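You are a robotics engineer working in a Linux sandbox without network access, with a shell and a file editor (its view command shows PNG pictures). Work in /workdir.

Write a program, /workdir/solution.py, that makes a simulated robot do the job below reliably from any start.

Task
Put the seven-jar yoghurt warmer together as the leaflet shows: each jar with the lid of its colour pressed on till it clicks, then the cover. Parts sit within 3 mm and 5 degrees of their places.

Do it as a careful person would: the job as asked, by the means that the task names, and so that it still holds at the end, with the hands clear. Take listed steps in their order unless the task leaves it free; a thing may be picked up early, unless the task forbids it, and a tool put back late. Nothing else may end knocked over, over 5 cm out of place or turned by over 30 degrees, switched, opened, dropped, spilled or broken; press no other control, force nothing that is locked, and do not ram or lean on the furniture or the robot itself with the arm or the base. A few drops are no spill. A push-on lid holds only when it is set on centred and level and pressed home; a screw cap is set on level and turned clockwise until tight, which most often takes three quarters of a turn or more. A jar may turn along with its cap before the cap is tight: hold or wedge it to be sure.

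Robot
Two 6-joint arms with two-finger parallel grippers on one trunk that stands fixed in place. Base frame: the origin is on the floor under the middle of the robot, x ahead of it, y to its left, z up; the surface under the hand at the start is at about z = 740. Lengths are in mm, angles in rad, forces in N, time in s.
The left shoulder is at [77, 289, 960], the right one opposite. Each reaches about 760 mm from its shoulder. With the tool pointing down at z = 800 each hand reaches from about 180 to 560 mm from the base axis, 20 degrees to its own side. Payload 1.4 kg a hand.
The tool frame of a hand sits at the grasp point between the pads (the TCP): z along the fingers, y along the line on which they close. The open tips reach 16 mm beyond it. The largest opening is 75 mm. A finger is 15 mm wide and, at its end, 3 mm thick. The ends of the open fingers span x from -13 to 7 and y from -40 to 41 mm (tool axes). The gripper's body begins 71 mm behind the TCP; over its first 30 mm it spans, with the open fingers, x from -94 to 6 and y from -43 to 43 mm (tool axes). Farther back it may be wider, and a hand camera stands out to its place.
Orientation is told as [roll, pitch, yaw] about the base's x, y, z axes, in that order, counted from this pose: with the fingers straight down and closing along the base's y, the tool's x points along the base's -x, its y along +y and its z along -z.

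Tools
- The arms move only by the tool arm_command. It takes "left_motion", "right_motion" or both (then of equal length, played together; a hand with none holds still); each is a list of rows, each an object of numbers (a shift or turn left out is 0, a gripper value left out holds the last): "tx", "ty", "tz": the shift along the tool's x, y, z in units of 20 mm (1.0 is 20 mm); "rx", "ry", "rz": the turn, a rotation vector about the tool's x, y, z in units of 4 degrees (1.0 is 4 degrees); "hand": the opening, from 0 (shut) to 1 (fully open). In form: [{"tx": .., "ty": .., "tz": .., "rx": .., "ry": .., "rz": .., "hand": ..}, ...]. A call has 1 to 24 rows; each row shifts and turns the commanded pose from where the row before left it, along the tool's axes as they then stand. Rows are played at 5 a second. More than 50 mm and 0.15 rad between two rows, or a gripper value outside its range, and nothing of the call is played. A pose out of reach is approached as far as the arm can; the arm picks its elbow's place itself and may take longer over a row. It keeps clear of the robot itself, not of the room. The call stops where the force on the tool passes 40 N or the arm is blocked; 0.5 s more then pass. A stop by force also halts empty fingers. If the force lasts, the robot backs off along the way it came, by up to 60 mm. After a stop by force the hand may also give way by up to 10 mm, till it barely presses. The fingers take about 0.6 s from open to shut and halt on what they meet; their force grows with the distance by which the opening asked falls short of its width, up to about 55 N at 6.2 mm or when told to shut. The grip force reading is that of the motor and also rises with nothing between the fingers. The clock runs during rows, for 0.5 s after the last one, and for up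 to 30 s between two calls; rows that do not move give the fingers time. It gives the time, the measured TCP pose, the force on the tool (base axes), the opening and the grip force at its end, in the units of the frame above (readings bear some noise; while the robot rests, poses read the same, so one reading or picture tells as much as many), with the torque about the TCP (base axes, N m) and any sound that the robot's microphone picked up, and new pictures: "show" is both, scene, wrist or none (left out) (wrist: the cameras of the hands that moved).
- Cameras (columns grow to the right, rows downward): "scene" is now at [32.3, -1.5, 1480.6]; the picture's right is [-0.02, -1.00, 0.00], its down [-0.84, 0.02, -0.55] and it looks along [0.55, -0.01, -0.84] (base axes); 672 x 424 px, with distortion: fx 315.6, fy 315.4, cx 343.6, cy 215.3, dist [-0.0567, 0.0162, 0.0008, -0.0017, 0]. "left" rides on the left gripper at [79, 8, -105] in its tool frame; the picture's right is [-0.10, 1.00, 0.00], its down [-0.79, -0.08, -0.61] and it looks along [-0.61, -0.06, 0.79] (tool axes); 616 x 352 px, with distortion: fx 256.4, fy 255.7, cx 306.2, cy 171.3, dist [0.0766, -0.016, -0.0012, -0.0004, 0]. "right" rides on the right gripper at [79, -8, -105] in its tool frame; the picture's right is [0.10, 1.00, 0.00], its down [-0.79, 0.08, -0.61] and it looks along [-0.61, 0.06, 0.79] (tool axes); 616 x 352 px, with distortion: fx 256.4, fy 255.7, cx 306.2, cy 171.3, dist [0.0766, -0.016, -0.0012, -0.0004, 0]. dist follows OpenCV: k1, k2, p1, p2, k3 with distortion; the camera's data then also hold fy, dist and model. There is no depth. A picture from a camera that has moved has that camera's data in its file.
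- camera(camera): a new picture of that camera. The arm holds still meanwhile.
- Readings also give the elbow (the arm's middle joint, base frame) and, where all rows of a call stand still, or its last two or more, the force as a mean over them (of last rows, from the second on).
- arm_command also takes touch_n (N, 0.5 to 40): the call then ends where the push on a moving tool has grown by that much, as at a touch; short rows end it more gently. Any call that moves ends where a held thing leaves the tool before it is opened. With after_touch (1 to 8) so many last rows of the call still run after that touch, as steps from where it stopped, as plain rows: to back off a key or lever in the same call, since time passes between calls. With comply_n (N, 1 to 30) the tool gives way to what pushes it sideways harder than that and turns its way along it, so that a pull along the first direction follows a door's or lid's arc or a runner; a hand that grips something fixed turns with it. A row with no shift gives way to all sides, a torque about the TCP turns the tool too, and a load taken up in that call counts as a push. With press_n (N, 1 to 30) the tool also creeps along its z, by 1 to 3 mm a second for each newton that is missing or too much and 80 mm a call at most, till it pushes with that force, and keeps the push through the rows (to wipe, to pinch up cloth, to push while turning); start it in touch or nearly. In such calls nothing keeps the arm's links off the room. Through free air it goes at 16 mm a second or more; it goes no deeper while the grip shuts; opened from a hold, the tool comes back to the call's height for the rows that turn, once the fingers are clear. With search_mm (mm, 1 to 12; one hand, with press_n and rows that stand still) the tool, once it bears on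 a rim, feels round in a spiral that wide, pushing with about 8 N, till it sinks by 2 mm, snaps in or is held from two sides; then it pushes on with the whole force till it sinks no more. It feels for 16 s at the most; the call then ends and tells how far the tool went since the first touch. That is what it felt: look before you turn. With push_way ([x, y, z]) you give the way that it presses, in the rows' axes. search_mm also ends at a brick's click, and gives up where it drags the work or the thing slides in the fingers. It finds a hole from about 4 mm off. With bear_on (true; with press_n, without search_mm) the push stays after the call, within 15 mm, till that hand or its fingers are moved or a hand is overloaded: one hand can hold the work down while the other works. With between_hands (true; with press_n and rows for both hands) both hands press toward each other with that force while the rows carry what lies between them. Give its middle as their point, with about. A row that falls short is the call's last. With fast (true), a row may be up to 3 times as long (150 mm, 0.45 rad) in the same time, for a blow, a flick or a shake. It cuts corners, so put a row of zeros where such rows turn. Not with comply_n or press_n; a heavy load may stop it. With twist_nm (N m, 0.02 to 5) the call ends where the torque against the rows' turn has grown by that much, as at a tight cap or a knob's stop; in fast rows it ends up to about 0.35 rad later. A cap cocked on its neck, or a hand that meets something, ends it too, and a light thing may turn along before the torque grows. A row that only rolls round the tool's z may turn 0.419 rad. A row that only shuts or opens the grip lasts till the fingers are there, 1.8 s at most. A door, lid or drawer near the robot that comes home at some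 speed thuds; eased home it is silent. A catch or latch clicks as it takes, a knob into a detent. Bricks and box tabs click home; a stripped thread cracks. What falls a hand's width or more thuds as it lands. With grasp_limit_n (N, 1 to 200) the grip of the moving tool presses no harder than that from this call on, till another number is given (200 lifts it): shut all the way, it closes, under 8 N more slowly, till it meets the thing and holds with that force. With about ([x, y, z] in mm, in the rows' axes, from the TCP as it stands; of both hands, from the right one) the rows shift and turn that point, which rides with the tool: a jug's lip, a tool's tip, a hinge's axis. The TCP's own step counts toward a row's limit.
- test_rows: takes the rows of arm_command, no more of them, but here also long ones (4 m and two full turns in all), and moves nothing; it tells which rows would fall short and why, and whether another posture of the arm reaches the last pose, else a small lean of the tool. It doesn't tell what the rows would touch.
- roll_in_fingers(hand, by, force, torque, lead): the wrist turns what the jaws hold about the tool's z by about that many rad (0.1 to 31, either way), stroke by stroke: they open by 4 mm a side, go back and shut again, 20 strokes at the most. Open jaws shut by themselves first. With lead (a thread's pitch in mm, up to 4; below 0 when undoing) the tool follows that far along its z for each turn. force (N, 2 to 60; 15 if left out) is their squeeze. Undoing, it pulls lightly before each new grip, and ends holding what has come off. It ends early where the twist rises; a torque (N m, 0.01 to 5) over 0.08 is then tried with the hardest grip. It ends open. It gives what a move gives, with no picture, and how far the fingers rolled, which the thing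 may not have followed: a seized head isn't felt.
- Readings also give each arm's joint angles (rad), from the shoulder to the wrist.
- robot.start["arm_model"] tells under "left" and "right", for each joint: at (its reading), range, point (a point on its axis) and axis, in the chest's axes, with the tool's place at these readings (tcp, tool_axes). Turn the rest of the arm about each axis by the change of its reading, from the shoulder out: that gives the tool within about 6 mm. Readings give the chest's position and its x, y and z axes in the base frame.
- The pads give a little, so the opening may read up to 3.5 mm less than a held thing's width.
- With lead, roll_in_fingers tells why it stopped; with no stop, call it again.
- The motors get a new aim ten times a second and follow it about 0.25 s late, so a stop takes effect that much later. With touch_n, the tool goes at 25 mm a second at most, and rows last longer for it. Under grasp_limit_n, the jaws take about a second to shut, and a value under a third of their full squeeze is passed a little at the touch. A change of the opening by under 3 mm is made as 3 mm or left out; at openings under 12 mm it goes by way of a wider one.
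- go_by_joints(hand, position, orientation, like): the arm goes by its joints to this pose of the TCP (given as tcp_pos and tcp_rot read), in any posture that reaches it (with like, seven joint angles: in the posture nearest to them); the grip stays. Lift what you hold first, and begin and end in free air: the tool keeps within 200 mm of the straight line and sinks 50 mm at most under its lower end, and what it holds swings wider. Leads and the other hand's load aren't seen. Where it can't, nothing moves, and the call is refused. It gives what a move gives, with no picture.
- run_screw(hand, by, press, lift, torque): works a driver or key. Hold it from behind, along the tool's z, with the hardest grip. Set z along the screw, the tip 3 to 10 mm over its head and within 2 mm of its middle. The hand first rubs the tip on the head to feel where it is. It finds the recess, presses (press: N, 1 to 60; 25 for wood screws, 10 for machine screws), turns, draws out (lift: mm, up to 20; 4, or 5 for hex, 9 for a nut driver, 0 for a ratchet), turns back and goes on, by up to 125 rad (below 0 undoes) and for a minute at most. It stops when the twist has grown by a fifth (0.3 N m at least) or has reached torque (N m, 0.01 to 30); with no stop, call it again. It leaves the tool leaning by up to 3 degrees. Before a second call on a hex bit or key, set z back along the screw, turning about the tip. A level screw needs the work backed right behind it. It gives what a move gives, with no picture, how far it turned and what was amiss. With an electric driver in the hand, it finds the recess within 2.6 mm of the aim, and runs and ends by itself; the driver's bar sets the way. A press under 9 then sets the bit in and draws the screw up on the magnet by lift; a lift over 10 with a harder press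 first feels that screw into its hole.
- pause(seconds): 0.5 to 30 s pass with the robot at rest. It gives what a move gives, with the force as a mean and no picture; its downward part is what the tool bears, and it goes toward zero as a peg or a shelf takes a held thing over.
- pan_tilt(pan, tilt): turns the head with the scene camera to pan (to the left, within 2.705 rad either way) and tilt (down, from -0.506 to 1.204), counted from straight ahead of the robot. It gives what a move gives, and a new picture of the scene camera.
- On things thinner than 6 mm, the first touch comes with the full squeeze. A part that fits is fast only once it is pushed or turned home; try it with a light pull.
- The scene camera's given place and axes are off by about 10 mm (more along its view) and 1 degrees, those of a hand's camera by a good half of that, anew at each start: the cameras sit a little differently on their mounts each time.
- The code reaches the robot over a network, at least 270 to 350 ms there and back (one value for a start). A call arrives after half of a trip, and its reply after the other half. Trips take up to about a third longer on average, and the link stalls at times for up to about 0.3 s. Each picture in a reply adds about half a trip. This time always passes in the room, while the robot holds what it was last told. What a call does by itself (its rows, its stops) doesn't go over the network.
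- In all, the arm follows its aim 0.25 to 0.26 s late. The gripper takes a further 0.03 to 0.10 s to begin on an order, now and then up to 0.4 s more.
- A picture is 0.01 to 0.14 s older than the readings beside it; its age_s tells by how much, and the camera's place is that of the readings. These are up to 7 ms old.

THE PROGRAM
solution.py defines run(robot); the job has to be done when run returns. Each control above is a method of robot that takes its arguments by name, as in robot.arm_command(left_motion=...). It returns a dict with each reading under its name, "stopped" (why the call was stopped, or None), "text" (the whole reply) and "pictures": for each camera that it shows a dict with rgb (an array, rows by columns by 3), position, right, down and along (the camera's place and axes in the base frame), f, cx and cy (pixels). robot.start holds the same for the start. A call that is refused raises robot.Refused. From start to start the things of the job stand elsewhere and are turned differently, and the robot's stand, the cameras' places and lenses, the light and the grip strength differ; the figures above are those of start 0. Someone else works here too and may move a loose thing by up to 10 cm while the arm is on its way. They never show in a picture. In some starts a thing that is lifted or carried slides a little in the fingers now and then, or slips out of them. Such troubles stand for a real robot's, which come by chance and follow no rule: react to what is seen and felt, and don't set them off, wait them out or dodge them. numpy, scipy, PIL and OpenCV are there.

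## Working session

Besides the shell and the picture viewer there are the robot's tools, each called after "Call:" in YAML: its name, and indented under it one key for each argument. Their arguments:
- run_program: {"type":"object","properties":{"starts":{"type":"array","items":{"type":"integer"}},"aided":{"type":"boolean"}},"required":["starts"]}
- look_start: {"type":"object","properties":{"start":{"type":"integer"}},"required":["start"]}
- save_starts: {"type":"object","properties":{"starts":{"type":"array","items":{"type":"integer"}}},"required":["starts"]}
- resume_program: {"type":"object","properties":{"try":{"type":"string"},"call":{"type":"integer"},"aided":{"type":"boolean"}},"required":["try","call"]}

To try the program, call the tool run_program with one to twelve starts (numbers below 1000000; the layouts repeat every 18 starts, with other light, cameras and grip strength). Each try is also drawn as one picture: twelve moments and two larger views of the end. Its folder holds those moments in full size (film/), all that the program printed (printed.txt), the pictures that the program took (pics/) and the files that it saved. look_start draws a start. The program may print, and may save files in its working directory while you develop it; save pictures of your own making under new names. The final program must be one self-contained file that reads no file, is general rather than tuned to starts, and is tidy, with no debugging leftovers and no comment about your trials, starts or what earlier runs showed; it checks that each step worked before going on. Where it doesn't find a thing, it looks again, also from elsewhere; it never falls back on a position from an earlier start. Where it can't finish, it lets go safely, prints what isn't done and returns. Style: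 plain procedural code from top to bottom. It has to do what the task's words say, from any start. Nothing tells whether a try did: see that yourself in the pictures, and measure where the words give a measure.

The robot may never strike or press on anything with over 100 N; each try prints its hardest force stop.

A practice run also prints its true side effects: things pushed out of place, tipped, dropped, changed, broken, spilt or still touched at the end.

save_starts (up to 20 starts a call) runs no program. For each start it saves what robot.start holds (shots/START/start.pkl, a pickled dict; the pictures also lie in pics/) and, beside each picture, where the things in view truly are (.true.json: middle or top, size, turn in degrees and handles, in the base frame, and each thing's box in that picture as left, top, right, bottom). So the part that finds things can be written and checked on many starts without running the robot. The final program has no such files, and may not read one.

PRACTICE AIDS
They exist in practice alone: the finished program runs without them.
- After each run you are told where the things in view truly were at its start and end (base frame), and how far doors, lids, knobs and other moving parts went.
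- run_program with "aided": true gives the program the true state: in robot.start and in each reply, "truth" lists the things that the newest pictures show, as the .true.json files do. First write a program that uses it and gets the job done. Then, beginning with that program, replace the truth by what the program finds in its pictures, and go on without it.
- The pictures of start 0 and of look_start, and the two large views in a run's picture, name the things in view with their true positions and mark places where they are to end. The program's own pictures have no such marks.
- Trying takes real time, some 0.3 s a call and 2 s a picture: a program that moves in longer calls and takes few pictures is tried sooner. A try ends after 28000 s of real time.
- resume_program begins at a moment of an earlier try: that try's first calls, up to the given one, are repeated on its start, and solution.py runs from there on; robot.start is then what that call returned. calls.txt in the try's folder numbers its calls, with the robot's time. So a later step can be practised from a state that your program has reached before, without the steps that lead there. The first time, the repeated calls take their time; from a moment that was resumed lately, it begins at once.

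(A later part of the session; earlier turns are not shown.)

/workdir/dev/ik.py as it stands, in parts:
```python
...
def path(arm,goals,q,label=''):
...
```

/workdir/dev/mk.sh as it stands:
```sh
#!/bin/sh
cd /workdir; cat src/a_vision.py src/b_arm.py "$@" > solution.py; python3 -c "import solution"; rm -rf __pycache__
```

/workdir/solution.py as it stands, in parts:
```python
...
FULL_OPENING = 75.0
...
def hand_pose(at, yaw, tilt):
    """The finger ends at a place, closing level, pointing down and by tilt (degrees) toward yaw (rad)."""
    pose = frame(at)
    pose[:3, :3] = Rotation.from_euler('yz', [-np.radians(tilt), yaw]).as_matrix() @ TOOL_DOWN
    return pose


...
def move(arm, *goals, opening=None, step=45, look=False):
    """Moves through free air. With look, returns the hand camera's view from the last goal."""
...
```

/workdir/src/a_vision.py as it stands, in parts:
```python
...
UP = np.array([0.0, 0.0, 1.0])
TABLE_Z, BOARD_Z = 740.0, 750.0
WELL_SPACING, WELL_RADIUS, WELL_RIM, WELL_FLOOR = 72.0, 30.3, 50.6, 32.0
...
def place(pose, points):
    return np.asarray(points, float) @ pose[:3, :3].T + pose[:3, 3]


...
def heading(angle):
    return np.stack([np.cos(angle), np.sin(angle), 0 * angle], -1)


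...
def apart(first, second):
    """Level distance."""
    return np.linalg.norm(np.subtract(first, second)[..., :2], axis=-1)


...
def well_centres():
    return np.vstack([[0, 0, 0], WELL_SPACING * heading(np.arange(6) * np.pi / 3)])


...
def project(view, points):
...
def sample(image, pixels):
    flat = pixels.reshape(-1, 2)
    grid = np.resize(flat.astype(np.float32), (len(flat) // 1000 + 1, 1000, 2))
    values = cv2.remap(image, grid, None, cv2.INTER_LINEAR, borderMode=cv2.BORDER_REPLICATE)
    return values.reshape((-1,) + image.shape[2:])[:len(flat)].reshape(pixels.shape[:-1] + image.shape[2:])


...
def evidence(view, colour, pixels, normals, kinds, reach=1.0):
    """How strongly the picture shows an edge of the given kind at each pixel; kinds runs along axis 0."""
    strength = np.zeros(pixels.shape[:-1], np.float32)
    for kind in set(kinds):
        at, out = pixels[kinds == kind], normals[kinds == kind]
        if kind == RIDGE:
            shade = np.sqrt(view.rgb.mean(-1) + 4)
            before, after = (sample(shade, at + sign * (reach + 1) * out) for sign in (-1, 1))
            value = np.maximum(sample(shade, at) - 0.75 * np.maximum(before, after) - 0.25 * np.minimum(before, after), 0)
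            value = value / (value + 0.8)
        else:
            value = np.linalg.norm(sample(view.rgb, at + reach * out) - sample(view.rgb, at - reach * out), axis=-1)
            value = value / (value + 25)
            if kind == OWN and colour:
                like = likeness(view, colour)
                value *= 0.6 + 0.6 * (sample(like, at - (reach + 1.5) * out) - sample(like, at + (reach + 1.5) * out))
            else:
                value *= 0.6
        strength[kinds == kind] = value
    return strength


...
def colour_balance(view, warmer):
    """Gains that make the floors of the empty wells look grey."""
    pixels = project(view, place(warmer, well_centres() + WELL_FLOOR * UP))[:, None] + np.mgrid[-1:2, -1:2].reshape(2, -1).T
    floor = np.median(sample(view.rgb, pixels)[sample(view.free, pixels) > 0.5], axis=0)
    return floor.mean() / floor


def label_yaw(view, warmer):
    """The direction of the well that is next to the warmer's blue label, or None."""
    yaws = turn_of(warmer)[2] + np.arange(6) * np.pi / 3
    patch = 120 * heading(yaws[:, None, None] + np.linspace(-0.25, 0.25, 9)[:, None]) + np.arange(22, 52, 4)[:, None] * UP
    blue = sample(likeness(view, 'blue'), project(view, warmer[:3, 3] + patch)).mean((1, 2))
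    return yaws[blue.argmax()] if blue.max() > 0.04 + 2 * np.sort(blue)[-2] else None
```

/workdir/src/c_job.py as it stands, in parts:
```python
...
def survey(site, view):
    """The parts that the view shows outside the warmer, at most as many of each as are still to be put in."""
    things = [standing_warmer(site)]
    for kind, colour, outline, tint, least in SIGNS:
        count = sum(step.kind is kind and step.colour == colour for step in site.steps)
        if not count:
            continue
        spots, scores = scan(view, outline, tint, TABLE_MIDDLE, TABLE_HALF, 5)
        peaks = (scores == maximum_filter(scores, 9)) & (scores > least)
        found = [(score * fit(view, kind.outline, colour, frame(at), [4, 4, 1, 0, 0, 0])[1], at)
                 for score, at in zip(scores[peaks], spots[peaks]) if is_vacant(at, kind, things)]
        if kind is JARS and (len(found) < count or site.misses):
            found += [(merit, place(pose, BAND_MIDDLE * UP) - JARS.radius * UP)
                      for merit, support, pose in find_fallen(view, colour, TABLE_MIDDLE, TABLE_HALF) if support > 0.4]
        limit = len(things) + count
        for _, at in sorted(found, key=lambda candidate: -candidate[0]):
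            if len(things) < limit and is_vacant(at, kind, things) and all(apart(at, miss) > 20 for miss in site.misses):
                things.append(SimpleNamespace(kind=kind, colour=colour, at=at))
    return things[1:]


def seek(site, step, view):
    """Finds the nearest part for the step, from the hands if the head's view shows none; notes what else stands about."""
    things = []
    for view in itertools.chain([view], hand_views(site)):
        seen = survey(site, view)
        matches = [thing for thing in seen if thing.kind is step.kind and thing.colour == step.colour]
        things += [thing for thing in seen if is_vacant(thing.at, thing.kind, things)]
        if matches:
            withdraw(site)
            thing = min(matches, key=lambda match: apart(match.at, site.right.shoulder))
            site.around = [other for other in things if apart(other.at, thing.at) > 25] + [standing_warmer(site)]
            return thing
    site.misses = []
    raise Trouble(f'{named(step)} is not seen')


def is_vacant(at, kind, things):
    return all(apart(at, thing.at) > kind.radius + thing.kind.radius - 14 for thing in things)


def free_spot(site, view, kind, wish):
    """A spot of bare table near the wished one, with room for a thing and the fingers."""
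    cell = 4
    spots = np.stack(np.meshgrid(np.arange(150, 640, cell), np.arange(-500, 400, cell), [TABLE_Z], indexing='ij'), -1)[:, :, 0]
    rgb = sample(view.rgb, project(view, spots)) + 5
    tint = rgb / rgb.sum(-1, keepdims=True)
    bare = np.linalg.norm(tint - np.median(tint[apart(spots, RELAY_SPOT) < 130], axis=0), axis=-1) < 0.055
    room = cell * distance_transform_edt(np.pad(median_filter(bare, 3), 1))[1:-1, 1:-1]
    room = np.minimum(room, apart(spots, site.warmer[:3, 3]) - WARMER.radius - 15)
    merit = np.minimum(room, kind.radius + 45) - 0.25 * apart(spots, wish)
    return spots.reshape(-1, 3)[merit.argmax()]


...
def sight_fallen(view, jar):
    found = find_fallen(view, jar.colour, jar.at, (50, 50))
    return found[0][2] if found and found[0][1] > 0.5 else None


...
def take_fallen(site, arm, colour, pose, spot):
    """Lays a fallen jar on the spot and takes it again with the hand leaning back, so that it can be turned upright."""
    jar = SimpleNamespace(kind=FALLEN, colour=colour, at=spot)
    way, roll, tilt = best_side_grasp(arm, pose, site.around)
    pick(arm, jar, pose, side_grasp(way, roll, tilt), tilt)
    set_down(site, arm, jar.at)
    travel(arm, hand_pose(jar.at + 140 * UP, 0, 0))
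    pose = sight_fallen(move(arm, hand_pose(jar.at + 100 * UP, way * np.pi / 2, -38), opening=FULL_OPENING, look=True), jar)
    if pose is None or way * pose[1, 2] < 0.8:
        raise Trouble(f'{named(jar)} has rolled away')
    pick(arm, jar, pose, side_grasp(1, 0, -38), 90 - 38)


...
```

```bash
cd /workdir && python3 - <<'E'
def rep(p,a,b):
    s=open(p).read(); assert s.count(a)==1,(p,a); open(p,'w').write(s.replace(a,b))
A,C='src/a_vision.py','src/c_job.py'
rep(A,'''            value = np.maximum(sample(shade, at) - 0.75 * np.maximum(before, after) - 0.25 * np.minimum(before, after), 0)
''','''            beside = 0.75 * np.maximum(before, after) + 0.25 * np.minimum(before, after)
            value = np.maximum(sample(shade, at) - beside, 0)
''')
rep(A,'''    pixels = project(view, place(warmer, well_centres() + WELL_FLOOR * UP))[:, None] + np.mgrid[-1:2, -1:2].reshape(2, -1).T
''','''    middles = project(view, place(warmer, well_centres() + WELL_FLOOR * UP))
    pixels = middles[:, None] + np.mgrid[-1:2, -1:2].reshape(2, -1).T
''')
rep(A,'''    patch = 120 * heading(yaws[:, None, None] + np.linspace(-0.25, 0.25, 9)[:, None]) + np.arange(22, 52, 4)[:, None] * UP
''','''    arcs = 120 * heading(yaws[:, None, None] + np.linspace(-0.25, 0.25, 9)[:, None])
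    patch = arcs + np.arange(22, 52, 4)[:, None] * UP
''')
rep(C,'''            if len(things) < limit and is_vacant(at, kind, things) and all(apart(at, miss) > 20 for miss in site.misses):
''','''            missed = any(apart(at, miss) <= 20 for miss in site.misses)
            if len(things) < limit and is_vacant(at, kind, things) and not missed:
''')
rep(C,'''    """Finds the nearest part for the step, from the hands if the head's view shows none; notes what else stands about."""
''','''    """Finds the nearest part for the step, from the hands if the head's view shows none; notes what else is about."""
''')
rep(C,'''    spots = np.stack(np.meshgrid(np.arange(150, 640, cell), np.arange(-500, 400, cell), [TABLE_Z], indexing='ij'), -1)[:, :, 0]
''','''    xs, ys = np.arange(150, 640, cell), np.arange(-500, 400, cell)
    spots = np.stack(np.meshgrid(xs, ys, [TABLE_Z], indexing='ij'), -1)[:, :, 0]
''')
rep(C,'''    pose = sight_fallen(move(arm, hand_pose(jar.at + 100 * UP, way * np.pi / 2, -38), opening=FULL_OPENING, look=True), jar)
''','''    view = move(arm, hand_pose(jar.at + 100 * UP, way * np.pi / 2, -38), opening=FULL_OPENING, look=True)
    pose = sight_fallen(view, jar)
''')
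E
awk 'length>120{print FILENAME": "FNR": "length}' src/*.py; dev/mk.sh src/c_job.py
python3 - <<'E'
import ast,re
s=open('/workdir/solution.py').read(); t=ast.parse(s)
names=[n.name for n in t.body if isinstance(n,(ast.FunctionDef,ast.ClassDef))]
for n in t.body:
    if isinstance(n,ast.Assign):
        for x in ast.walk(n.targets[0]):
            if isinstance(x,ast.Name): names.append(x.id)
    if isinstance(n,(ast.Import,ast.ImportFrom)): names+= [a.asname or a.name for a in n.names]
print([n for n in names if len(re.findall(r'\b'+n+r'\b',s))<2])
E
cp solution.py tmp/final_023.py
```

```text
['run']
```

Call:
run_program:
  starts: [36,37,38,39,40,41,42,43,45]

```text
start 36: the program ran to its end; ended at 849 s after 361 calls; force stops 0; side effects: none; picture: runs/023_start36/film.png
truly, at the start (base frame, mm): jar warmer middle [513.0, -122.0, 769.0], turned -104.0 degrees; white banded jar middle [425.0, -343.0, 784.0], turned -90.0 degrees; red banded jar middle [425.0, -421.0, 784.0], turned -90.0 degrees; green banded jar middle [520.0, -343.0, 784.0], turned -90.0 degrees; red banded jar middle [425.0, -499.0, 784.0], turned -90.0 degrees; green banded jar middle [520.0, -421.0, 784.0], turned -90.0 degrees; red banded jar middle [615.0, -343.0, 784.0], turned -90.0 degrees; green banded jar middle [615.0, -421.0, 784.0], turned -90.0 degrees; warmer cover middle [512.0, 327.0, 797.0], turned -93.0 degrees; white snap lid middle [520.0, -499.0, 756.0], turned -90.0 degrees; red snap lid middle [425.0, -577.0, 756.0], turned -90.0 degrees; green snap lid middle [520.0, -577.0, 756.0], turned -90.0 degrees; red snap lid middle [411.0, 478.0, 756.0], turned -93.0 degrees; green snap lid middle [615.0, -577.0, 756.0], turned -90.0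 degrees; red snap lid middle [615.0, -499.0, 756.0], turned -90.0 degrees; green snap lid middle [627.0, 467.0, 756.0], turned -93.0 degrees
truly, at the end (base frame, mm): jar warmer middle [513.0, -122.0, 769.0], turned -104.0 degrees; white banded jar middle [515.0, -123.0, 806.0], turned -62.0 degrees; red banded jar middle [465.0, -176.0, 806.0], turned -55.0 degrees; green banded jar middle [445.0, -105.0, 806.0], turned -90.0 degrees; red banded jar middle [584.0, -141.0, 806.0], turned -46.0 degrees; green banded jar middle [534.0, -192.0, 806.0], turned -43.0 degrees; red banded jar middle [494.0, -54.0, 806.0], turned -18.0 degrees; green banded jar middle [566.0, -70.0, 806.0], turned -74.0 degrees; warmer cover middle [515.0, -123.0, 835.0], turned -170.0 degrees; white snap lid middle [515.0, -123.0, 837.0], turned -21.0 degrees; red snap lid middle [465.0, -176.0, 837.0], turned -11.0 degrees; green snap lid middle [445.0, -105.0, 837.0], turned -17.0 degrees; red snap lid middle [494.0, -54.0, 837.0], turned -171.0 degrees; green snap lid middle [534.0, -192.0, 837.0], turned -76.0 degrees; red snap lid middle [584.0, -141.0, 837.0], turned -84.0 degrees; green snap lid middle [566.0, -70.0, 837.0], turned -105.0 degrees
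Setback: the red jar is not in the fingers.
The warmer is put together.

start 37: the program ran to its end; ended at 836 s after 355 calls; force stops 0; side effects: none; picture: runs/023_start37/film.png
truly, at the start (base frame, mm): jar warmer middle [535.0, -154.0, 769.0], turned -82.0 degrees; white banded jar middle [425.0, -343.0, 784.0], turned -90.0 degrees; red banded jar middle [425.0, -421.0, 784.0], turned -90.0 degrees; green banded jar middle [520.0, -343.0, 784.0], turned -90.0 degrees; red banded jar middle [425.0, -499.0, 784.0], turned -90.0 degrees; green banded jar middle [520.0, -421.0, 784.0], turned -90.0 degrees; red banded jar middle [615.0, -343.0, 784.0], turned -90.0 degrees; green banded jar middle [615.0, -421.0, 784.0], turned -90.0 degrees; warmer cover middle [494.0, 299.0, 797.0], turned -104.0 degrees; white snap lid middle [520.0, -499.0, 756.0], turned -90.0 degrees; red snap lid middle [425.0, -577.0, 756.0], turned -90.0 degrees; green snap lid middle [520.0, -577.0, 756.0], turned -90.0 degrees; red snap lid middle [425.0, 467.0, 756.0], turned -104.0 degrees; green snap lid middle [615.0, -577.0, 756.0], turned -90.0 degrees; red snap lid middle [615.0, -499.0, 756.0], turned -90.0 degrees; green snap lid middle [635.0, 414.0, 756.0], turned -104.0 degrees
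truly, at the end (base frame, mm): jar warmer middle [535.0, -154.0, 769.0], turned -82.0 degrees; white banded jar middle [537.0, -153.0, 806.0], turned -36.0 degrees; red banded jar middle [510.0, -220.0, 806.0], turned -62.0 degrees; green banded jar middle [465.0, -163.0, 806.0], turned -86.0 degrees; red banded jar middle [609.0, -144.0, 806.0], turned -49.0 degrees; green banded jar middle [580.0, -211.0, 806.0], turned -84.0 degrees; red banded jar middle [493.0, -97.0, 806.0], turned -73.0 degrees; green banded jar middle [565.0, -88.0, 806.0], turned -53.0 degrees; warmer cover middle [537.0, -154.0, 835.0], turned -180.0 degrees; white snap lid middle [537.0, -153.0, 837.0], turned -71.0 degrees; red snap lid middle [510.0, -220.0, 837.0], turned -43.0 degrees; green snap lid middle [465.0, -163.0, 837.0], turned -55.0 degrees; red snap lid middle [493.0, -97.0, 837.0], turned 151.0 degrees; green snap lid middle [580.0, -211.0, 837.0], turned -54.0 degrees; red snap lid middle [609.0, -144.0, 837.0], turned -60.0 degrees; green snap lid middle [565.0, -88.0, 837.0], turned -103.0 degrees
Setback: the white lid has moved.
The warmer is put together.

start 38: the program ran to its end; ended at 806 s after 341 calls; force stops 0; side effects: none; picture: runs/023_start38/film.png
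truly, at the start (base frame, mm): jar warmer middle [517.0, -132.0, 769.0], turned -107.0 degrees; white banded jar middle [425.0, -343.0, 784.0], turned -90.0 degrees; red banded jar middle [425.0, -421.0, 784.0], turned -90.0 degrees; green banded jar middle [520.0, -343.0, 784.0], turned -90.0 degrees; red banded jar middle [425.0, -499.0, 784.0], turned -90.0 degrees; green banded jar middle [520.0, -421.0, 784.0], turned -90.0 degrees; red banded jar middle [615.0, -343.0, 784.0], turned -90.0 degrees; green banded jar middle [615.0, -421.0, 784.0], turned -90.0 degrees; warmer cover middle [484.0, 323.0, 797.0], turned -89.0 degrees; white snap lid middle [520.0, -499.0, 756.0], turned -90.0 degrees; red snap lid middle [425.0, -577.0, 756.0], turned -90.0 degrees; green snap lid middle [520.0, -577.0, 756.0], turned -90.0 degrees; red snap lid middle [374.0, 467.0, 756.0], turned -89.0 degrees; green snap lid middle [615.0, -577.0, 756.0], turned -90.0 degrees; red snap lid middle [615.0, -499.0, 756.0], turned -90.0 degrees; green snap lid middle [590.0, 471.0, 756.0], turned -89.0 degrees
truly, at the end (base frame, mm): jar warmer middle [517.0, -132.0, 769.0], turned -107.0 degrees; white banded jar middle [520.0, -133.0, 806.0], turned -27.0 degrees; red banded jar middle [465.0, -182.0, 806.0], turned -55.0 degrees; green banded jar middle [450.0, -111.0, 806.0], turned -103.0 degrees; red banded jar middle [587.0, -154.0, 806.0], turned -46.0 degrees; green banded jar middle [534.0, -203.0, 806.0], turned -52.0 degrees; red banded jar middle [502.0, -63.0, 806.0], turned -21.0 degrees; green banded jar middle [571.0, -84.0, 806.0], turned -74.0 degrees; warmer cover middle [519.0, -134.0, 835.0], turned -168.0 degrees; white snap lid middle [520.0, -133.0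, 837.0], turned -75.0 degrees; red snap lid middle [465.0, -182.0, 837.0], turned -10.0 degrees; green snap lid middle [450.0, -111.0, 837.0], turned -16.0 degrees; red snap lid middle [502.0, -63.0, 837.0], turned -170.0 degrees; green snap lid middle [534.0, -203.0, 837.0], turned -16.0 degrees; red snap lid middle [587.0, -154.0, 837.0], turned -84.0 degrees; green snap lid middle [571.0, -84.0, 837.0], turned -105.0 degrees
The warmer is put together.

start 39: the program ran to its end; ended at 794 s after 326 calls; force stops 0; side effects: none; picture: runs/023_start39/film.png
truly, at the start (base frame, mm): jar warmer middle [540.0, -124.0, 769.0], turned -110.0 degrees; white banded jar middle [425.0, -343.0, 784.0], turned -90.0 degrees; red banded jar middle [425.0, -421.0, 784.0], turned -90.0 degrees; green banded jar middle [520.0, -343.0, 784.0], turned -90.0 degrees; red banded jar middle [425.0, -499.0, 784.0], turned -90.0 degrees; green banded jar middle [520.0, -421.0, 784.0], turned -90.0 degrees; red banded jar middle [615.0, -343.0, 784.0], turned -90.0 degrees; green banded jar middle [615.0, -421.0, 784.0], turned -90.0 degrees; warmer cover middle [503.0, 323.0, 797.0], turned -85.0 degrees; white snap lid middle [520.0, -499.0, 756.0], turned -90.0 degrees; red snap lid middle [425.0, -577.0, 756.0], turned -90.0 degrees; green snap lid middle [520.0, -577.0, 756.0], turned -90.0 degrees; red snap lid middle [384.0, 460.0, 756.0], turned -85.0 degrees; green snap lid middle [615.0, -577.0, 756.0], turned -90.0 degrees; red snap lid middle [615.0, -499.0, 756.0], turned -90.0 degrees; green snap lid middle [599.0, 477.0, 756.0], turned -85.0 degrees
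truly, at the end (base frame, mm): jar warmer middle [540.0, -124.0, 769.0], turned -110.0 degrees; white banded jar middle [543.0, -125.0, 806.0], turned -56.0 degrees; red banded jar middle [486.0, -172.0, 806.0], turned -54.0 degrees; green banded jar middle [473.0, -100.0, 806.0], turned -98.0 degrees; red banded jar middle [609.0, -150.0, 806.0], turned -62.0 degrees; green banded jar middle [554.0, -195.0, 806.0], turned -52.0 degrees; red banded jar middle [529.0, -55.0, 806.0], turned -28.0 degrees; green banded jar middle [598.0, -79.0, 806.0], turned -74.0 degrees; warmer cover middle [542.0, -125.0, 835.0], turned -164.0 degrees; white snap lid middle [543.0, -125.0, 837.0], turned -16.0 degrees; red snap lid middle [486.0, -172.0, 837.0], turned -16.0 degrees; green snap lid middle [473.0, -100.0, 837.0], turned -22.0 degrees; red snap lid middle [529.0, -55.0, 837.0], turned -170.0 degrees; green snap lid middle [554.0, -195.0, 837.0], turned -81.0 degrees; red snap lid middle [609.0, -150.0, 837.0], turned -84.0 degrees; green snap lid middle [598.0, -79.0, 837.0], turned -102.0 degrees
The warmer is put together.

start 40: the program ran to its end; ended at 828 s after 352 calls; force stops 0; side effects: none; picture: runs/023_start40/film.png
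truly, at the start (base frame, mm): jar warmer middle [527.0, -122.0, 769.0], turned -64.0 degrees; white banded jar middle [425.0, -343.0, 784.0], turned -90.0 degrees; red banded jar middle [425.0, -421.0, 784.0], turned -90.0 degrees; green banded jar middle [520.0, -343.0, 784.0], turned -90.0 degrees; red banded jar middle [425.0, -499.0, 784.0], turned -90.0 degrees; green banded jar middle [520.0, -421.0, 784.0], turned -90.0 degrees; red banded jar middle [615.0, -343.0, 784.0], turned -90.0 degrees; green banded jar middle [615.0, -421.0, 784.0], turned -90.0 degrees; warmer cover middle [512.0, 299.0, 797.0], turned -96.0 degrees; white snap lid middle [520.0, -499.0, 756.0], turned -90.0 degrees; red snap lid middle [425.0, -577.0, 756.0], turned -90.0 degrees; green snap lid middle [520.0, -577.0, 756.0], turned -90.0 degrees; red snap lid middle [420.0, 455.0, 756.0], turned -96.0 degrees; green snap lid middle [615.0, -577.0, 756.0], turned -90.0 degrees; red snap lid middle [615.0, -499.0, 756.0], turned -90.0 degrees; green snap lid middle [635.0, 432.0, 756.0], turned -96.0 degrees
truly, at the end (base frame, mm): jar warmer middle [527.0, -122.0, 769.0], turned -64.0 degrees; white banded jar middle [530.0, -120.0, 806.0], turned -57.0 degrees; red banded jar middle [523.0, -192.0, 806.0], turned -42.0 degrees; green banded jar middle [464.0, -153.0, 806.0], turned -58.0 degrees; red banded jar middle [593.0, -89.0, 806.0], turned -60.0 degrees; green banded jar middle [588.0, -161.0, 806.0], turned -64.0 degrees; red banded jar middle [469.0, -81.0, 806.0], turned -57.0 degrees; green banded jar middle [534.0, -50.0, 806.0], turned -89.0 degrees; warmer cover middle [529.0, -121.0, 835.0], turned -174.0 degrees; white snap lid middle [530.0, -120.0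, 837.0], turned -30.0 degrees; red snap lid middle [523.0, -192.0, 837.0], turned -23.0 degrees; green snap lid middle [464.0, -153.0, 837.0], turned -33.0 degrees; red snap lid middle [469.0, -81.0, 837.0], turned 166.0 degrees; green snap lid middle [588.0, -161.0, 837.0], turned -33.0 degrees; red snap lid middle [593.0, -89.0, 837.0], turned -43.0 degrees; green snap lid middle [534.0, -50.0, 837.0], turned -139.0 degrees
The warmer is put together.

start 41: the program ran to its end; ended at 803 s after 332 calls; force stops 0; side effects: none; picture: runs/023_start41/film.png
truly, at the start (base frame, mm): jar warmer middle [529.0, -144.0, 769.0], turned -83.0 degrees; white banded jar middle [425.0, -343.0, 784.0], turned -90.0 degrees; red banded jar middle [425.0, -421.0, 784.0], turned -90.0 degrees; green banded jar middle [520.0, -343.0, 784.0], turned -90.0 degrees; red banded jar middle [425.0, -499.0, 784.0], turned -90.0 degrees; green banded jar middle [520.0, -421.0, 784.0], turned -90.0 degrees; red banded jar middle [615.0, -343.0, 784.0], turned -90.0 degrees; green banded jar middle [615.0, -421.0, 784.0], turned -90.0 degrees; warmer cover middle [511.0, 331.0, 797.0], turned -90.0 degrees; white snap lid middle [520.0, -499.0, 756.0], turned -90.0 degrees; red snap lid middle [425.0, -577.0, 756.0], turned -90.0 degrees; green snap lid middle [520.0, -577.0, 756.0], turned -90.0 degrees; red snap lid middle [402.0, 477.0, 756.0], turned -90.0 degrees; green snap lid middle [615.0, -577.0, 756.0], turned -90.0 degrees; red snap lid middle [615.0, -499.0, 756.0], turned -90.0 degrees; green snap lid middle [618.0, 478.0, 756.0], turned -90.0 degrees
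truly, at the end (base frame, mm): jar warmer middle [529.0, -144.0, 769.0], turned -83.0 degrees; white banded jar middle [531.0, -143.0, 806.0], turned -58.0 degrees; red banded jar middle [502.0, -211.0, 806.0], turned -61.0 degrees; green banded jar middle [458.0, -152.0, 806.0], turned -79.0 degrees; red banded jar middle [602.0, -136.0, 806.0], turned -49.0 degrees; green banded jar middle [574.0, -201.0, 806.0], turned -29.0 degrees; red banded jar middle [488.0, -86.0, 806.0], turned -80.0 degrees; green banded jar middle [559.0, -78.0, 806.0], turned -49.0 degrees; warmer cover middle [532.0, -144.0, 835.0], turned -174.0 degrees; white snap lid middle [531.0, -143.0, 837.0], turned -47.0 degrees; red snap lid middle [502.0, -211.0, 837.0], turned -41.0 degrees; green snap lid middle [458.0, -152.0, 837.0], turned -53.0 degrees; red snap lid middle [488.0, -86.0, 837.0], turned 147.0 degrees; green snap lid middle [574.0, -201.0, 837.0], turned -53.0 degrees; red snap lid middle [602.0, -136.0, 837.0], turned -63.0 degrees; green snap lid middle [559.0, -78.0, 837.0], turned -145.0 degrees
Setback: the blue cover is not in the fingers.
The warmer is put together.

start 42: the program ran to its end; ended at 798 s after 332 calls; force stops 0; side effects: none; picture: runs/023_start42/film.png
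truly, at the start (base frame, mm): jar warmer middle [483.0, -135.0, 769.0], turned -79.0 degrees; white banded jar middle [425.0, -343.0, 784.0], turned -90.0 degrees; red banded jar middle [425.0, -421.0, 784.0], turned -90.0 degrees; green banded jar middle [520.0, -343.0, 784.0], turned -90.0 degrees; red banded jar middle [425.0, -499.0, 784.0], turned -90.0 degrees; green banded jar middle [520.0, -421.0, 784.0], turned -90.0 degrees; red banded jar middle [615.0, -343.0, 784.0], turned -90.0 degrees; green banded jar middle [615.0, -421.0, 784.0], turned -90.0 degrees; warmer cover middle [510.0, 316.0, 797.0], turned -87.0 degrees; white snap lid middle [520.0, -499.0, 756.0], turned -90.0 degrees; red snap lid middle [425.0, -577.0, 756.0], turned -90.0 degrees; green snap lid middle [520.0, -577.0, 756.0], turned -90.0 degrees; red snap lid middle [395.0, 456.0, 756.0], turned -87.0 degrees; green snap lid middle [615.0, -577.0, 756.0], turned -90.0 degrees; red snap lid middle [615.0, -499.0, 756.0], turned -90.0 degrees; green snap lid middle [610.0, 468.0, 756.0], turned -87.0 degrees
truly, at the end (base frame, mm): jar warmer middle [483.0, -135.0, 769.0], turned -79.0 degrees; white banded jar middle [484.0, -135.0, 806.0], turned -56.0 degrees; red banded jar middle [462.0, -204.0, 806.0], turned -58.0 degrees; green banded jar middle [414.0, -148.0, 806.0], turned -72.0 degrees; red banded jar middle [554.0, -121.0, 806.0], turned -42.0 degrees; green banded jar middle [531.0, -190.0, 806.0], turned -75.0 degrees; red banded jar middle [437.0, -82.0, 806.0], turned -71.0 degrees; green banded jar middle [508.0, -68.0, 806.0], turned -50.0 degrees; warmer cover middle [484.0, -135.0, 835.0], turned -165.0 degrees; white snap lid middle [484.0, -135.0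, 837.0], turned -45.0 degrees; red snap lid middle [462.0, -204.0, 837.0], turned -40.0 degrees; green snap lid middle [414.0, -148.0, 837.0], turned -46.0 degrees; red snap lid middle [437.0, -82.0, 837.0], turned 161.0 degrees; green snap lid middle [531.0, -190.0, 837.0], turned -50.0 degrees; red snap lid middle [554.0, -121.0, 837.0], turned -60.0 degrees; green snap lid middle [508.0, -68.0, 837.0], turned -139.0 degrees
The warmer is put together.

start 43: the program ran to its end; ended at 765 s after 326 calls; force stops 0; side effects: none; picture: runs/023_start43/film.png
truly, at the start (base frame, mm): jar warmer middle [486.0, -149.0, 769.0], turned -79.0 degrees; white banded jar middle [425.0, -343.0, 784.0], turned -90.0 degrees; red banded jar middle [425.0, -421.0, 784.0], turned -90.0 degrees; green banded jar middle [520.0, -343.0, 784.0], turned -90.0 degrees; red banded jar middle [425.0, -499.0, 784.0], turned -90.0 degrees; green banded jar middle [520.0, -421.0, 784.0], turned -90.0 degrees; red banded jar middle [615.0, -343.0, 784.0], turned -90.0 degrees; green banded jar middle [615.0, -421.0, 784.0], turned -90.0 degrees; warmer cover middle [485.0, 331.0, 797.0], turned -90.0 degrees; white snap lid middle [520.0, -499.0, 756.0], turned -90.0 degrees; red snap lid middle [425.0, -577.0, 756.0], turned -90.0 degrees; green snap lid middle [520.0, -577.0, 756.0], turned -90.0 degrees; red snap lid middle [378.0, 478.0, 756.0], turned -90.0 degrees; green snap lid middle [615.0, -577.0, 756.0], turned -90.0 degrees; red snap lid middle [615.0, -499.0, 756.0], turned -90.0 degrees; green snap lid middle [594.0, 476.0, 756.0], turned -90.0 degrees
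truly, at the end (base frame, mm): jar warmer middle [486.0, -149.0, 769.0], turned -79.0 degrees; white banded jar middle [488.0, -149.0, 806.0], turned -59.0 degrees; red banded jar middle [464.0, -217.0, 806.0], turned -59.0 degrees; green banded jar middle [417.0, -162.0, 806.0], turned -72.0 degrees; red banded jar middle [558.0, -136.0, 806.0], turned -44.0 degrees; green banded jar middle [535.0, -203.0, 806.0], turned -76.0 degrees; red banded jar middle [441.0, -95.0, 806.0], turned -76.0 degrees; green banded jar middle [513.0, -81.0, 806.0], turned -52.0 degrees; warmer cover middle [488.0, -149.0, 835.0], turned -174.0 degrees; white snap lid middle [488.0, -149.0, 837.0], turned -44.0 degrees; red snap lid middle [464.0, -217.0, 837.0], turned -35.0 degrees; green snap lid middle [417.0, -162.0, 837.0], turned -46.0 degrees; red snap lid middle [441.0, -95.0, 837.0], turned 146.0 degrees; green snap lid middle [535.0, -203.0, 837.0], turned -51.0 degrees; red snap lid middle [558.0, -136.0, 837.0], turned -61.0 degrees; green snap lid middle [513.0, -81.0, 837.0], turned -141.0 degrees
The warmer is put together.

start 45: the program ran to its end; ended at 775 s after 327 calls; force stops 0; side effects: none; picture: runs/023_start45/film.png
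truly, at the start (base frame, mm): jar warmer middle [496.0, -134.0, 769.0], turned -102.0 degrees; white banded jar middle [425.0, -343.0, 784.0], turned -90.0 degrees; red banded jar middle [425.0, -421.0, 784.0], turned -90.0 degrees; green banded jar middle [520.0, -343.0, 784.0], turned -90.0 degrees; red banded jar middle [425.0, -499.0, 784.0], turned -90.0 degrees; green banded jar middle [520.0, -421.0, 784.0], turned -90.0 degrees; red banded jar middle [615.0, -343.0, 784.0], turned -90.0 degrees; green banded jar middle [615.0, -421.0, 784.0], turned -90.0 degrees; warmer cover middle [512.0, 280.0, 797.0], turned -88.0 degrees; white snap lid middle [520.0, -499.0, 756.0], turned -90.0 degrees; red snap lid middle [425.0, -577.0, 756.0], turned -90.0 degrees; green snap lid middle [520.0, -577.0, 756.0], turned -90.0 degrees; red snap lid middle [399.0, 423.0, 756.0], turned -88.0 degrees; green snap lid middle [615.0, -577.0, 756.0], turned -90.0 degrees; red snap lid middle [615.0, -499.0, 756.0], turned -90.0 degrees; green snap lid middle [615.0, 429.0, 756.0], turned -88.0 degrees
truly, at the end (base frame, mm): jar warmer middle [496.0, -134.0, 769.0], turned -102.0 degrees; white banded jar middle [498.0, -134.0, 806.0], turned -60.0 degrees; red banded jar middle [450.0, -189.0, 806.0], turned -54.0 degrees; green banded jar middle [427.0, -120.0, 806.0], turned -97.0 degrees; red banded jar middle [568.0, -149.0, 806.0], turned -43.0 degrees; green banded jar middle [520.0, -203.0, 806.0], turned -47.0 degrees; red banded jar middle [475.0, -67.0, 806.0], turned -13.0 degrees; green banded jar middle [546.0, -82.0, 806.0], turned -67.0 degrees; warmer cover middle [498.0, -135.0, 835.0], turned -168.0 degrees; white snap lid middle [498.0, -134.0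, 837.0], turned -19.0 degrees; red snap lid middle [450.0, -189.0, 837.0], turned -5.0 degrees; green snap lid middle [427.0, -120.0, 837.0], turned -11.0 degrees; red snap lid middle [475.0, -67.0, 837.0], turned -158.0 degrees; green snap lid middle [520.0, -203.0, 837.0], turned -70.0 degrees; red snap lid middle [568.0, -149.0, 837.0], turned -82.0 degrees; green snap lid middle [546.0, -82.0, 837.0], turned -111.0 degrees
The warmer is put together.
```

```bash
cd /workdir && cmp solution.py tmp/final_023.py && echo same; ls runs/023_start36; cat runs/023_start36/printed.txt; tail -3 runs/023_start36/calls.txt
cat > dev/chk.py <<'E'
import numpy as np
def check(name, mid, turned, white, reds, greens, cover):
    a=np.radians(turned-90); h=lambda t:np.array([np.cos(t),np.sin(t)])
    c=np.array(mid)-2*h(a)
    d=lambda p,ks:min(np.linalg.norm(np.array(p)-(c+72*h(a+k*np.pi/3))) for k in ks)
    print(name,'white %.1f'%np.linalg.norm(white-c),'red',[round(float(d(p,(1,3,5))),1) for p in reds],'green',[round(float(d(p,(0,2,4))),1) for p in greens],'cover %.1f'%np.linalg.norm(cover-c))
E
cat > tmp/c23.py <<'E'
import sys; sys.path.insert(0,'/workdir/dev')
from chk import check
check(36,(513,-122),-104,(515,-123),[(465,-176),(584,-141),(494,-54)],[(445,-105),(534,-192),(566,-70)],(515,-123))
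check(37,(535,-154),-82,(537,-153),[(510,-220),(609,-144),(493,-97)],[(465,-163),(580,-211),(565,-88)],(537,-154))
check(38,(517,-132),-107,(520,-133),[(465,-182),(587,-154),(502,-63)],[(450,-111),(534,-203),(571,-84)],(519,-134))
check(39,(540,-124),-110,(543,-125),[(486,-172),(609,-150),(529,-55)],[(473,-100),(554,-195),(598,-79)],(542,-125))
check(40,(527,-122),-64,(530,-120),[(523,-192),(593,-89),(469,-81)],[(464,-153),(588,-161),(534,-50)],(529,-121))
check(41,(529,-144),-83,(531,-143),[(502,-211),(602,-136),(488,-86)],[(458,-152),(574,-201),(559,-78)],(532,-144))
check(42,(483,-135),-79,(484,-135),[(462,-204),(554,-121),(437,-82)],[(414,-148),(531,-190),(508,-68)],(484,-135))
check(43,(486,-149),-79,(488,-149),[(464,-217),(558,-136),(441,-95)],[(417,-162),(535,-203),(513,-81)],(488,-149))
check(45,(496,-134),-102,(498,-134),[(450,-189),(568,-149),(475,-67)],[(427,-120),(520,-203),(546,-82)],(498,-135))
E
python3 tmp/c23.py
```

```text
same
calls.txt
film
film.png
pics
printed.txt
solution.py
Setback: the red jar is not in the fingers.
The warmer is put together.
359 842.4 s arm_command
360 844.0 s arm_command
361 848.7 s arm_command
36 white 0.5 red [1.7, 1.4, 1.3] green [0.1, 0.8, 1.3] cover 0.5
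37 white 0.7 red [0.5, 0.8, 0.3] green [1.0, 1.4, 1.5] cover 0.3
38 white 1.2 red [1.3, 0.8, 0.9] green [0.5, 1.1, 0.8] cover 1.4
39 white 1.2 red [1.3, 0.9, 1.3] green [1.2, 0.7, 1.1] cover 0.3
40 white 1.6 red [1.2, 0.8, 0.2] green [0.3, 0.6, 0.7] cover 0.2
41 white 0.8 red [1.3, 1.1, 0.4] green [1.6, 0.4, 0.5] cover 1.0
42 white 1.0 red [1.4, 1.6, 1.9] green [0.5, 1.6, 1.5] cover 1.0
43 white 0.4 red [0.6, 1.3, 0.8] green [0.5, 0.2, 1.7] cover 0.4
45 white 0.4 red [1.1, 0.5, 1.3] green [0.8, 0.2, 1.1] cover 0.6
```

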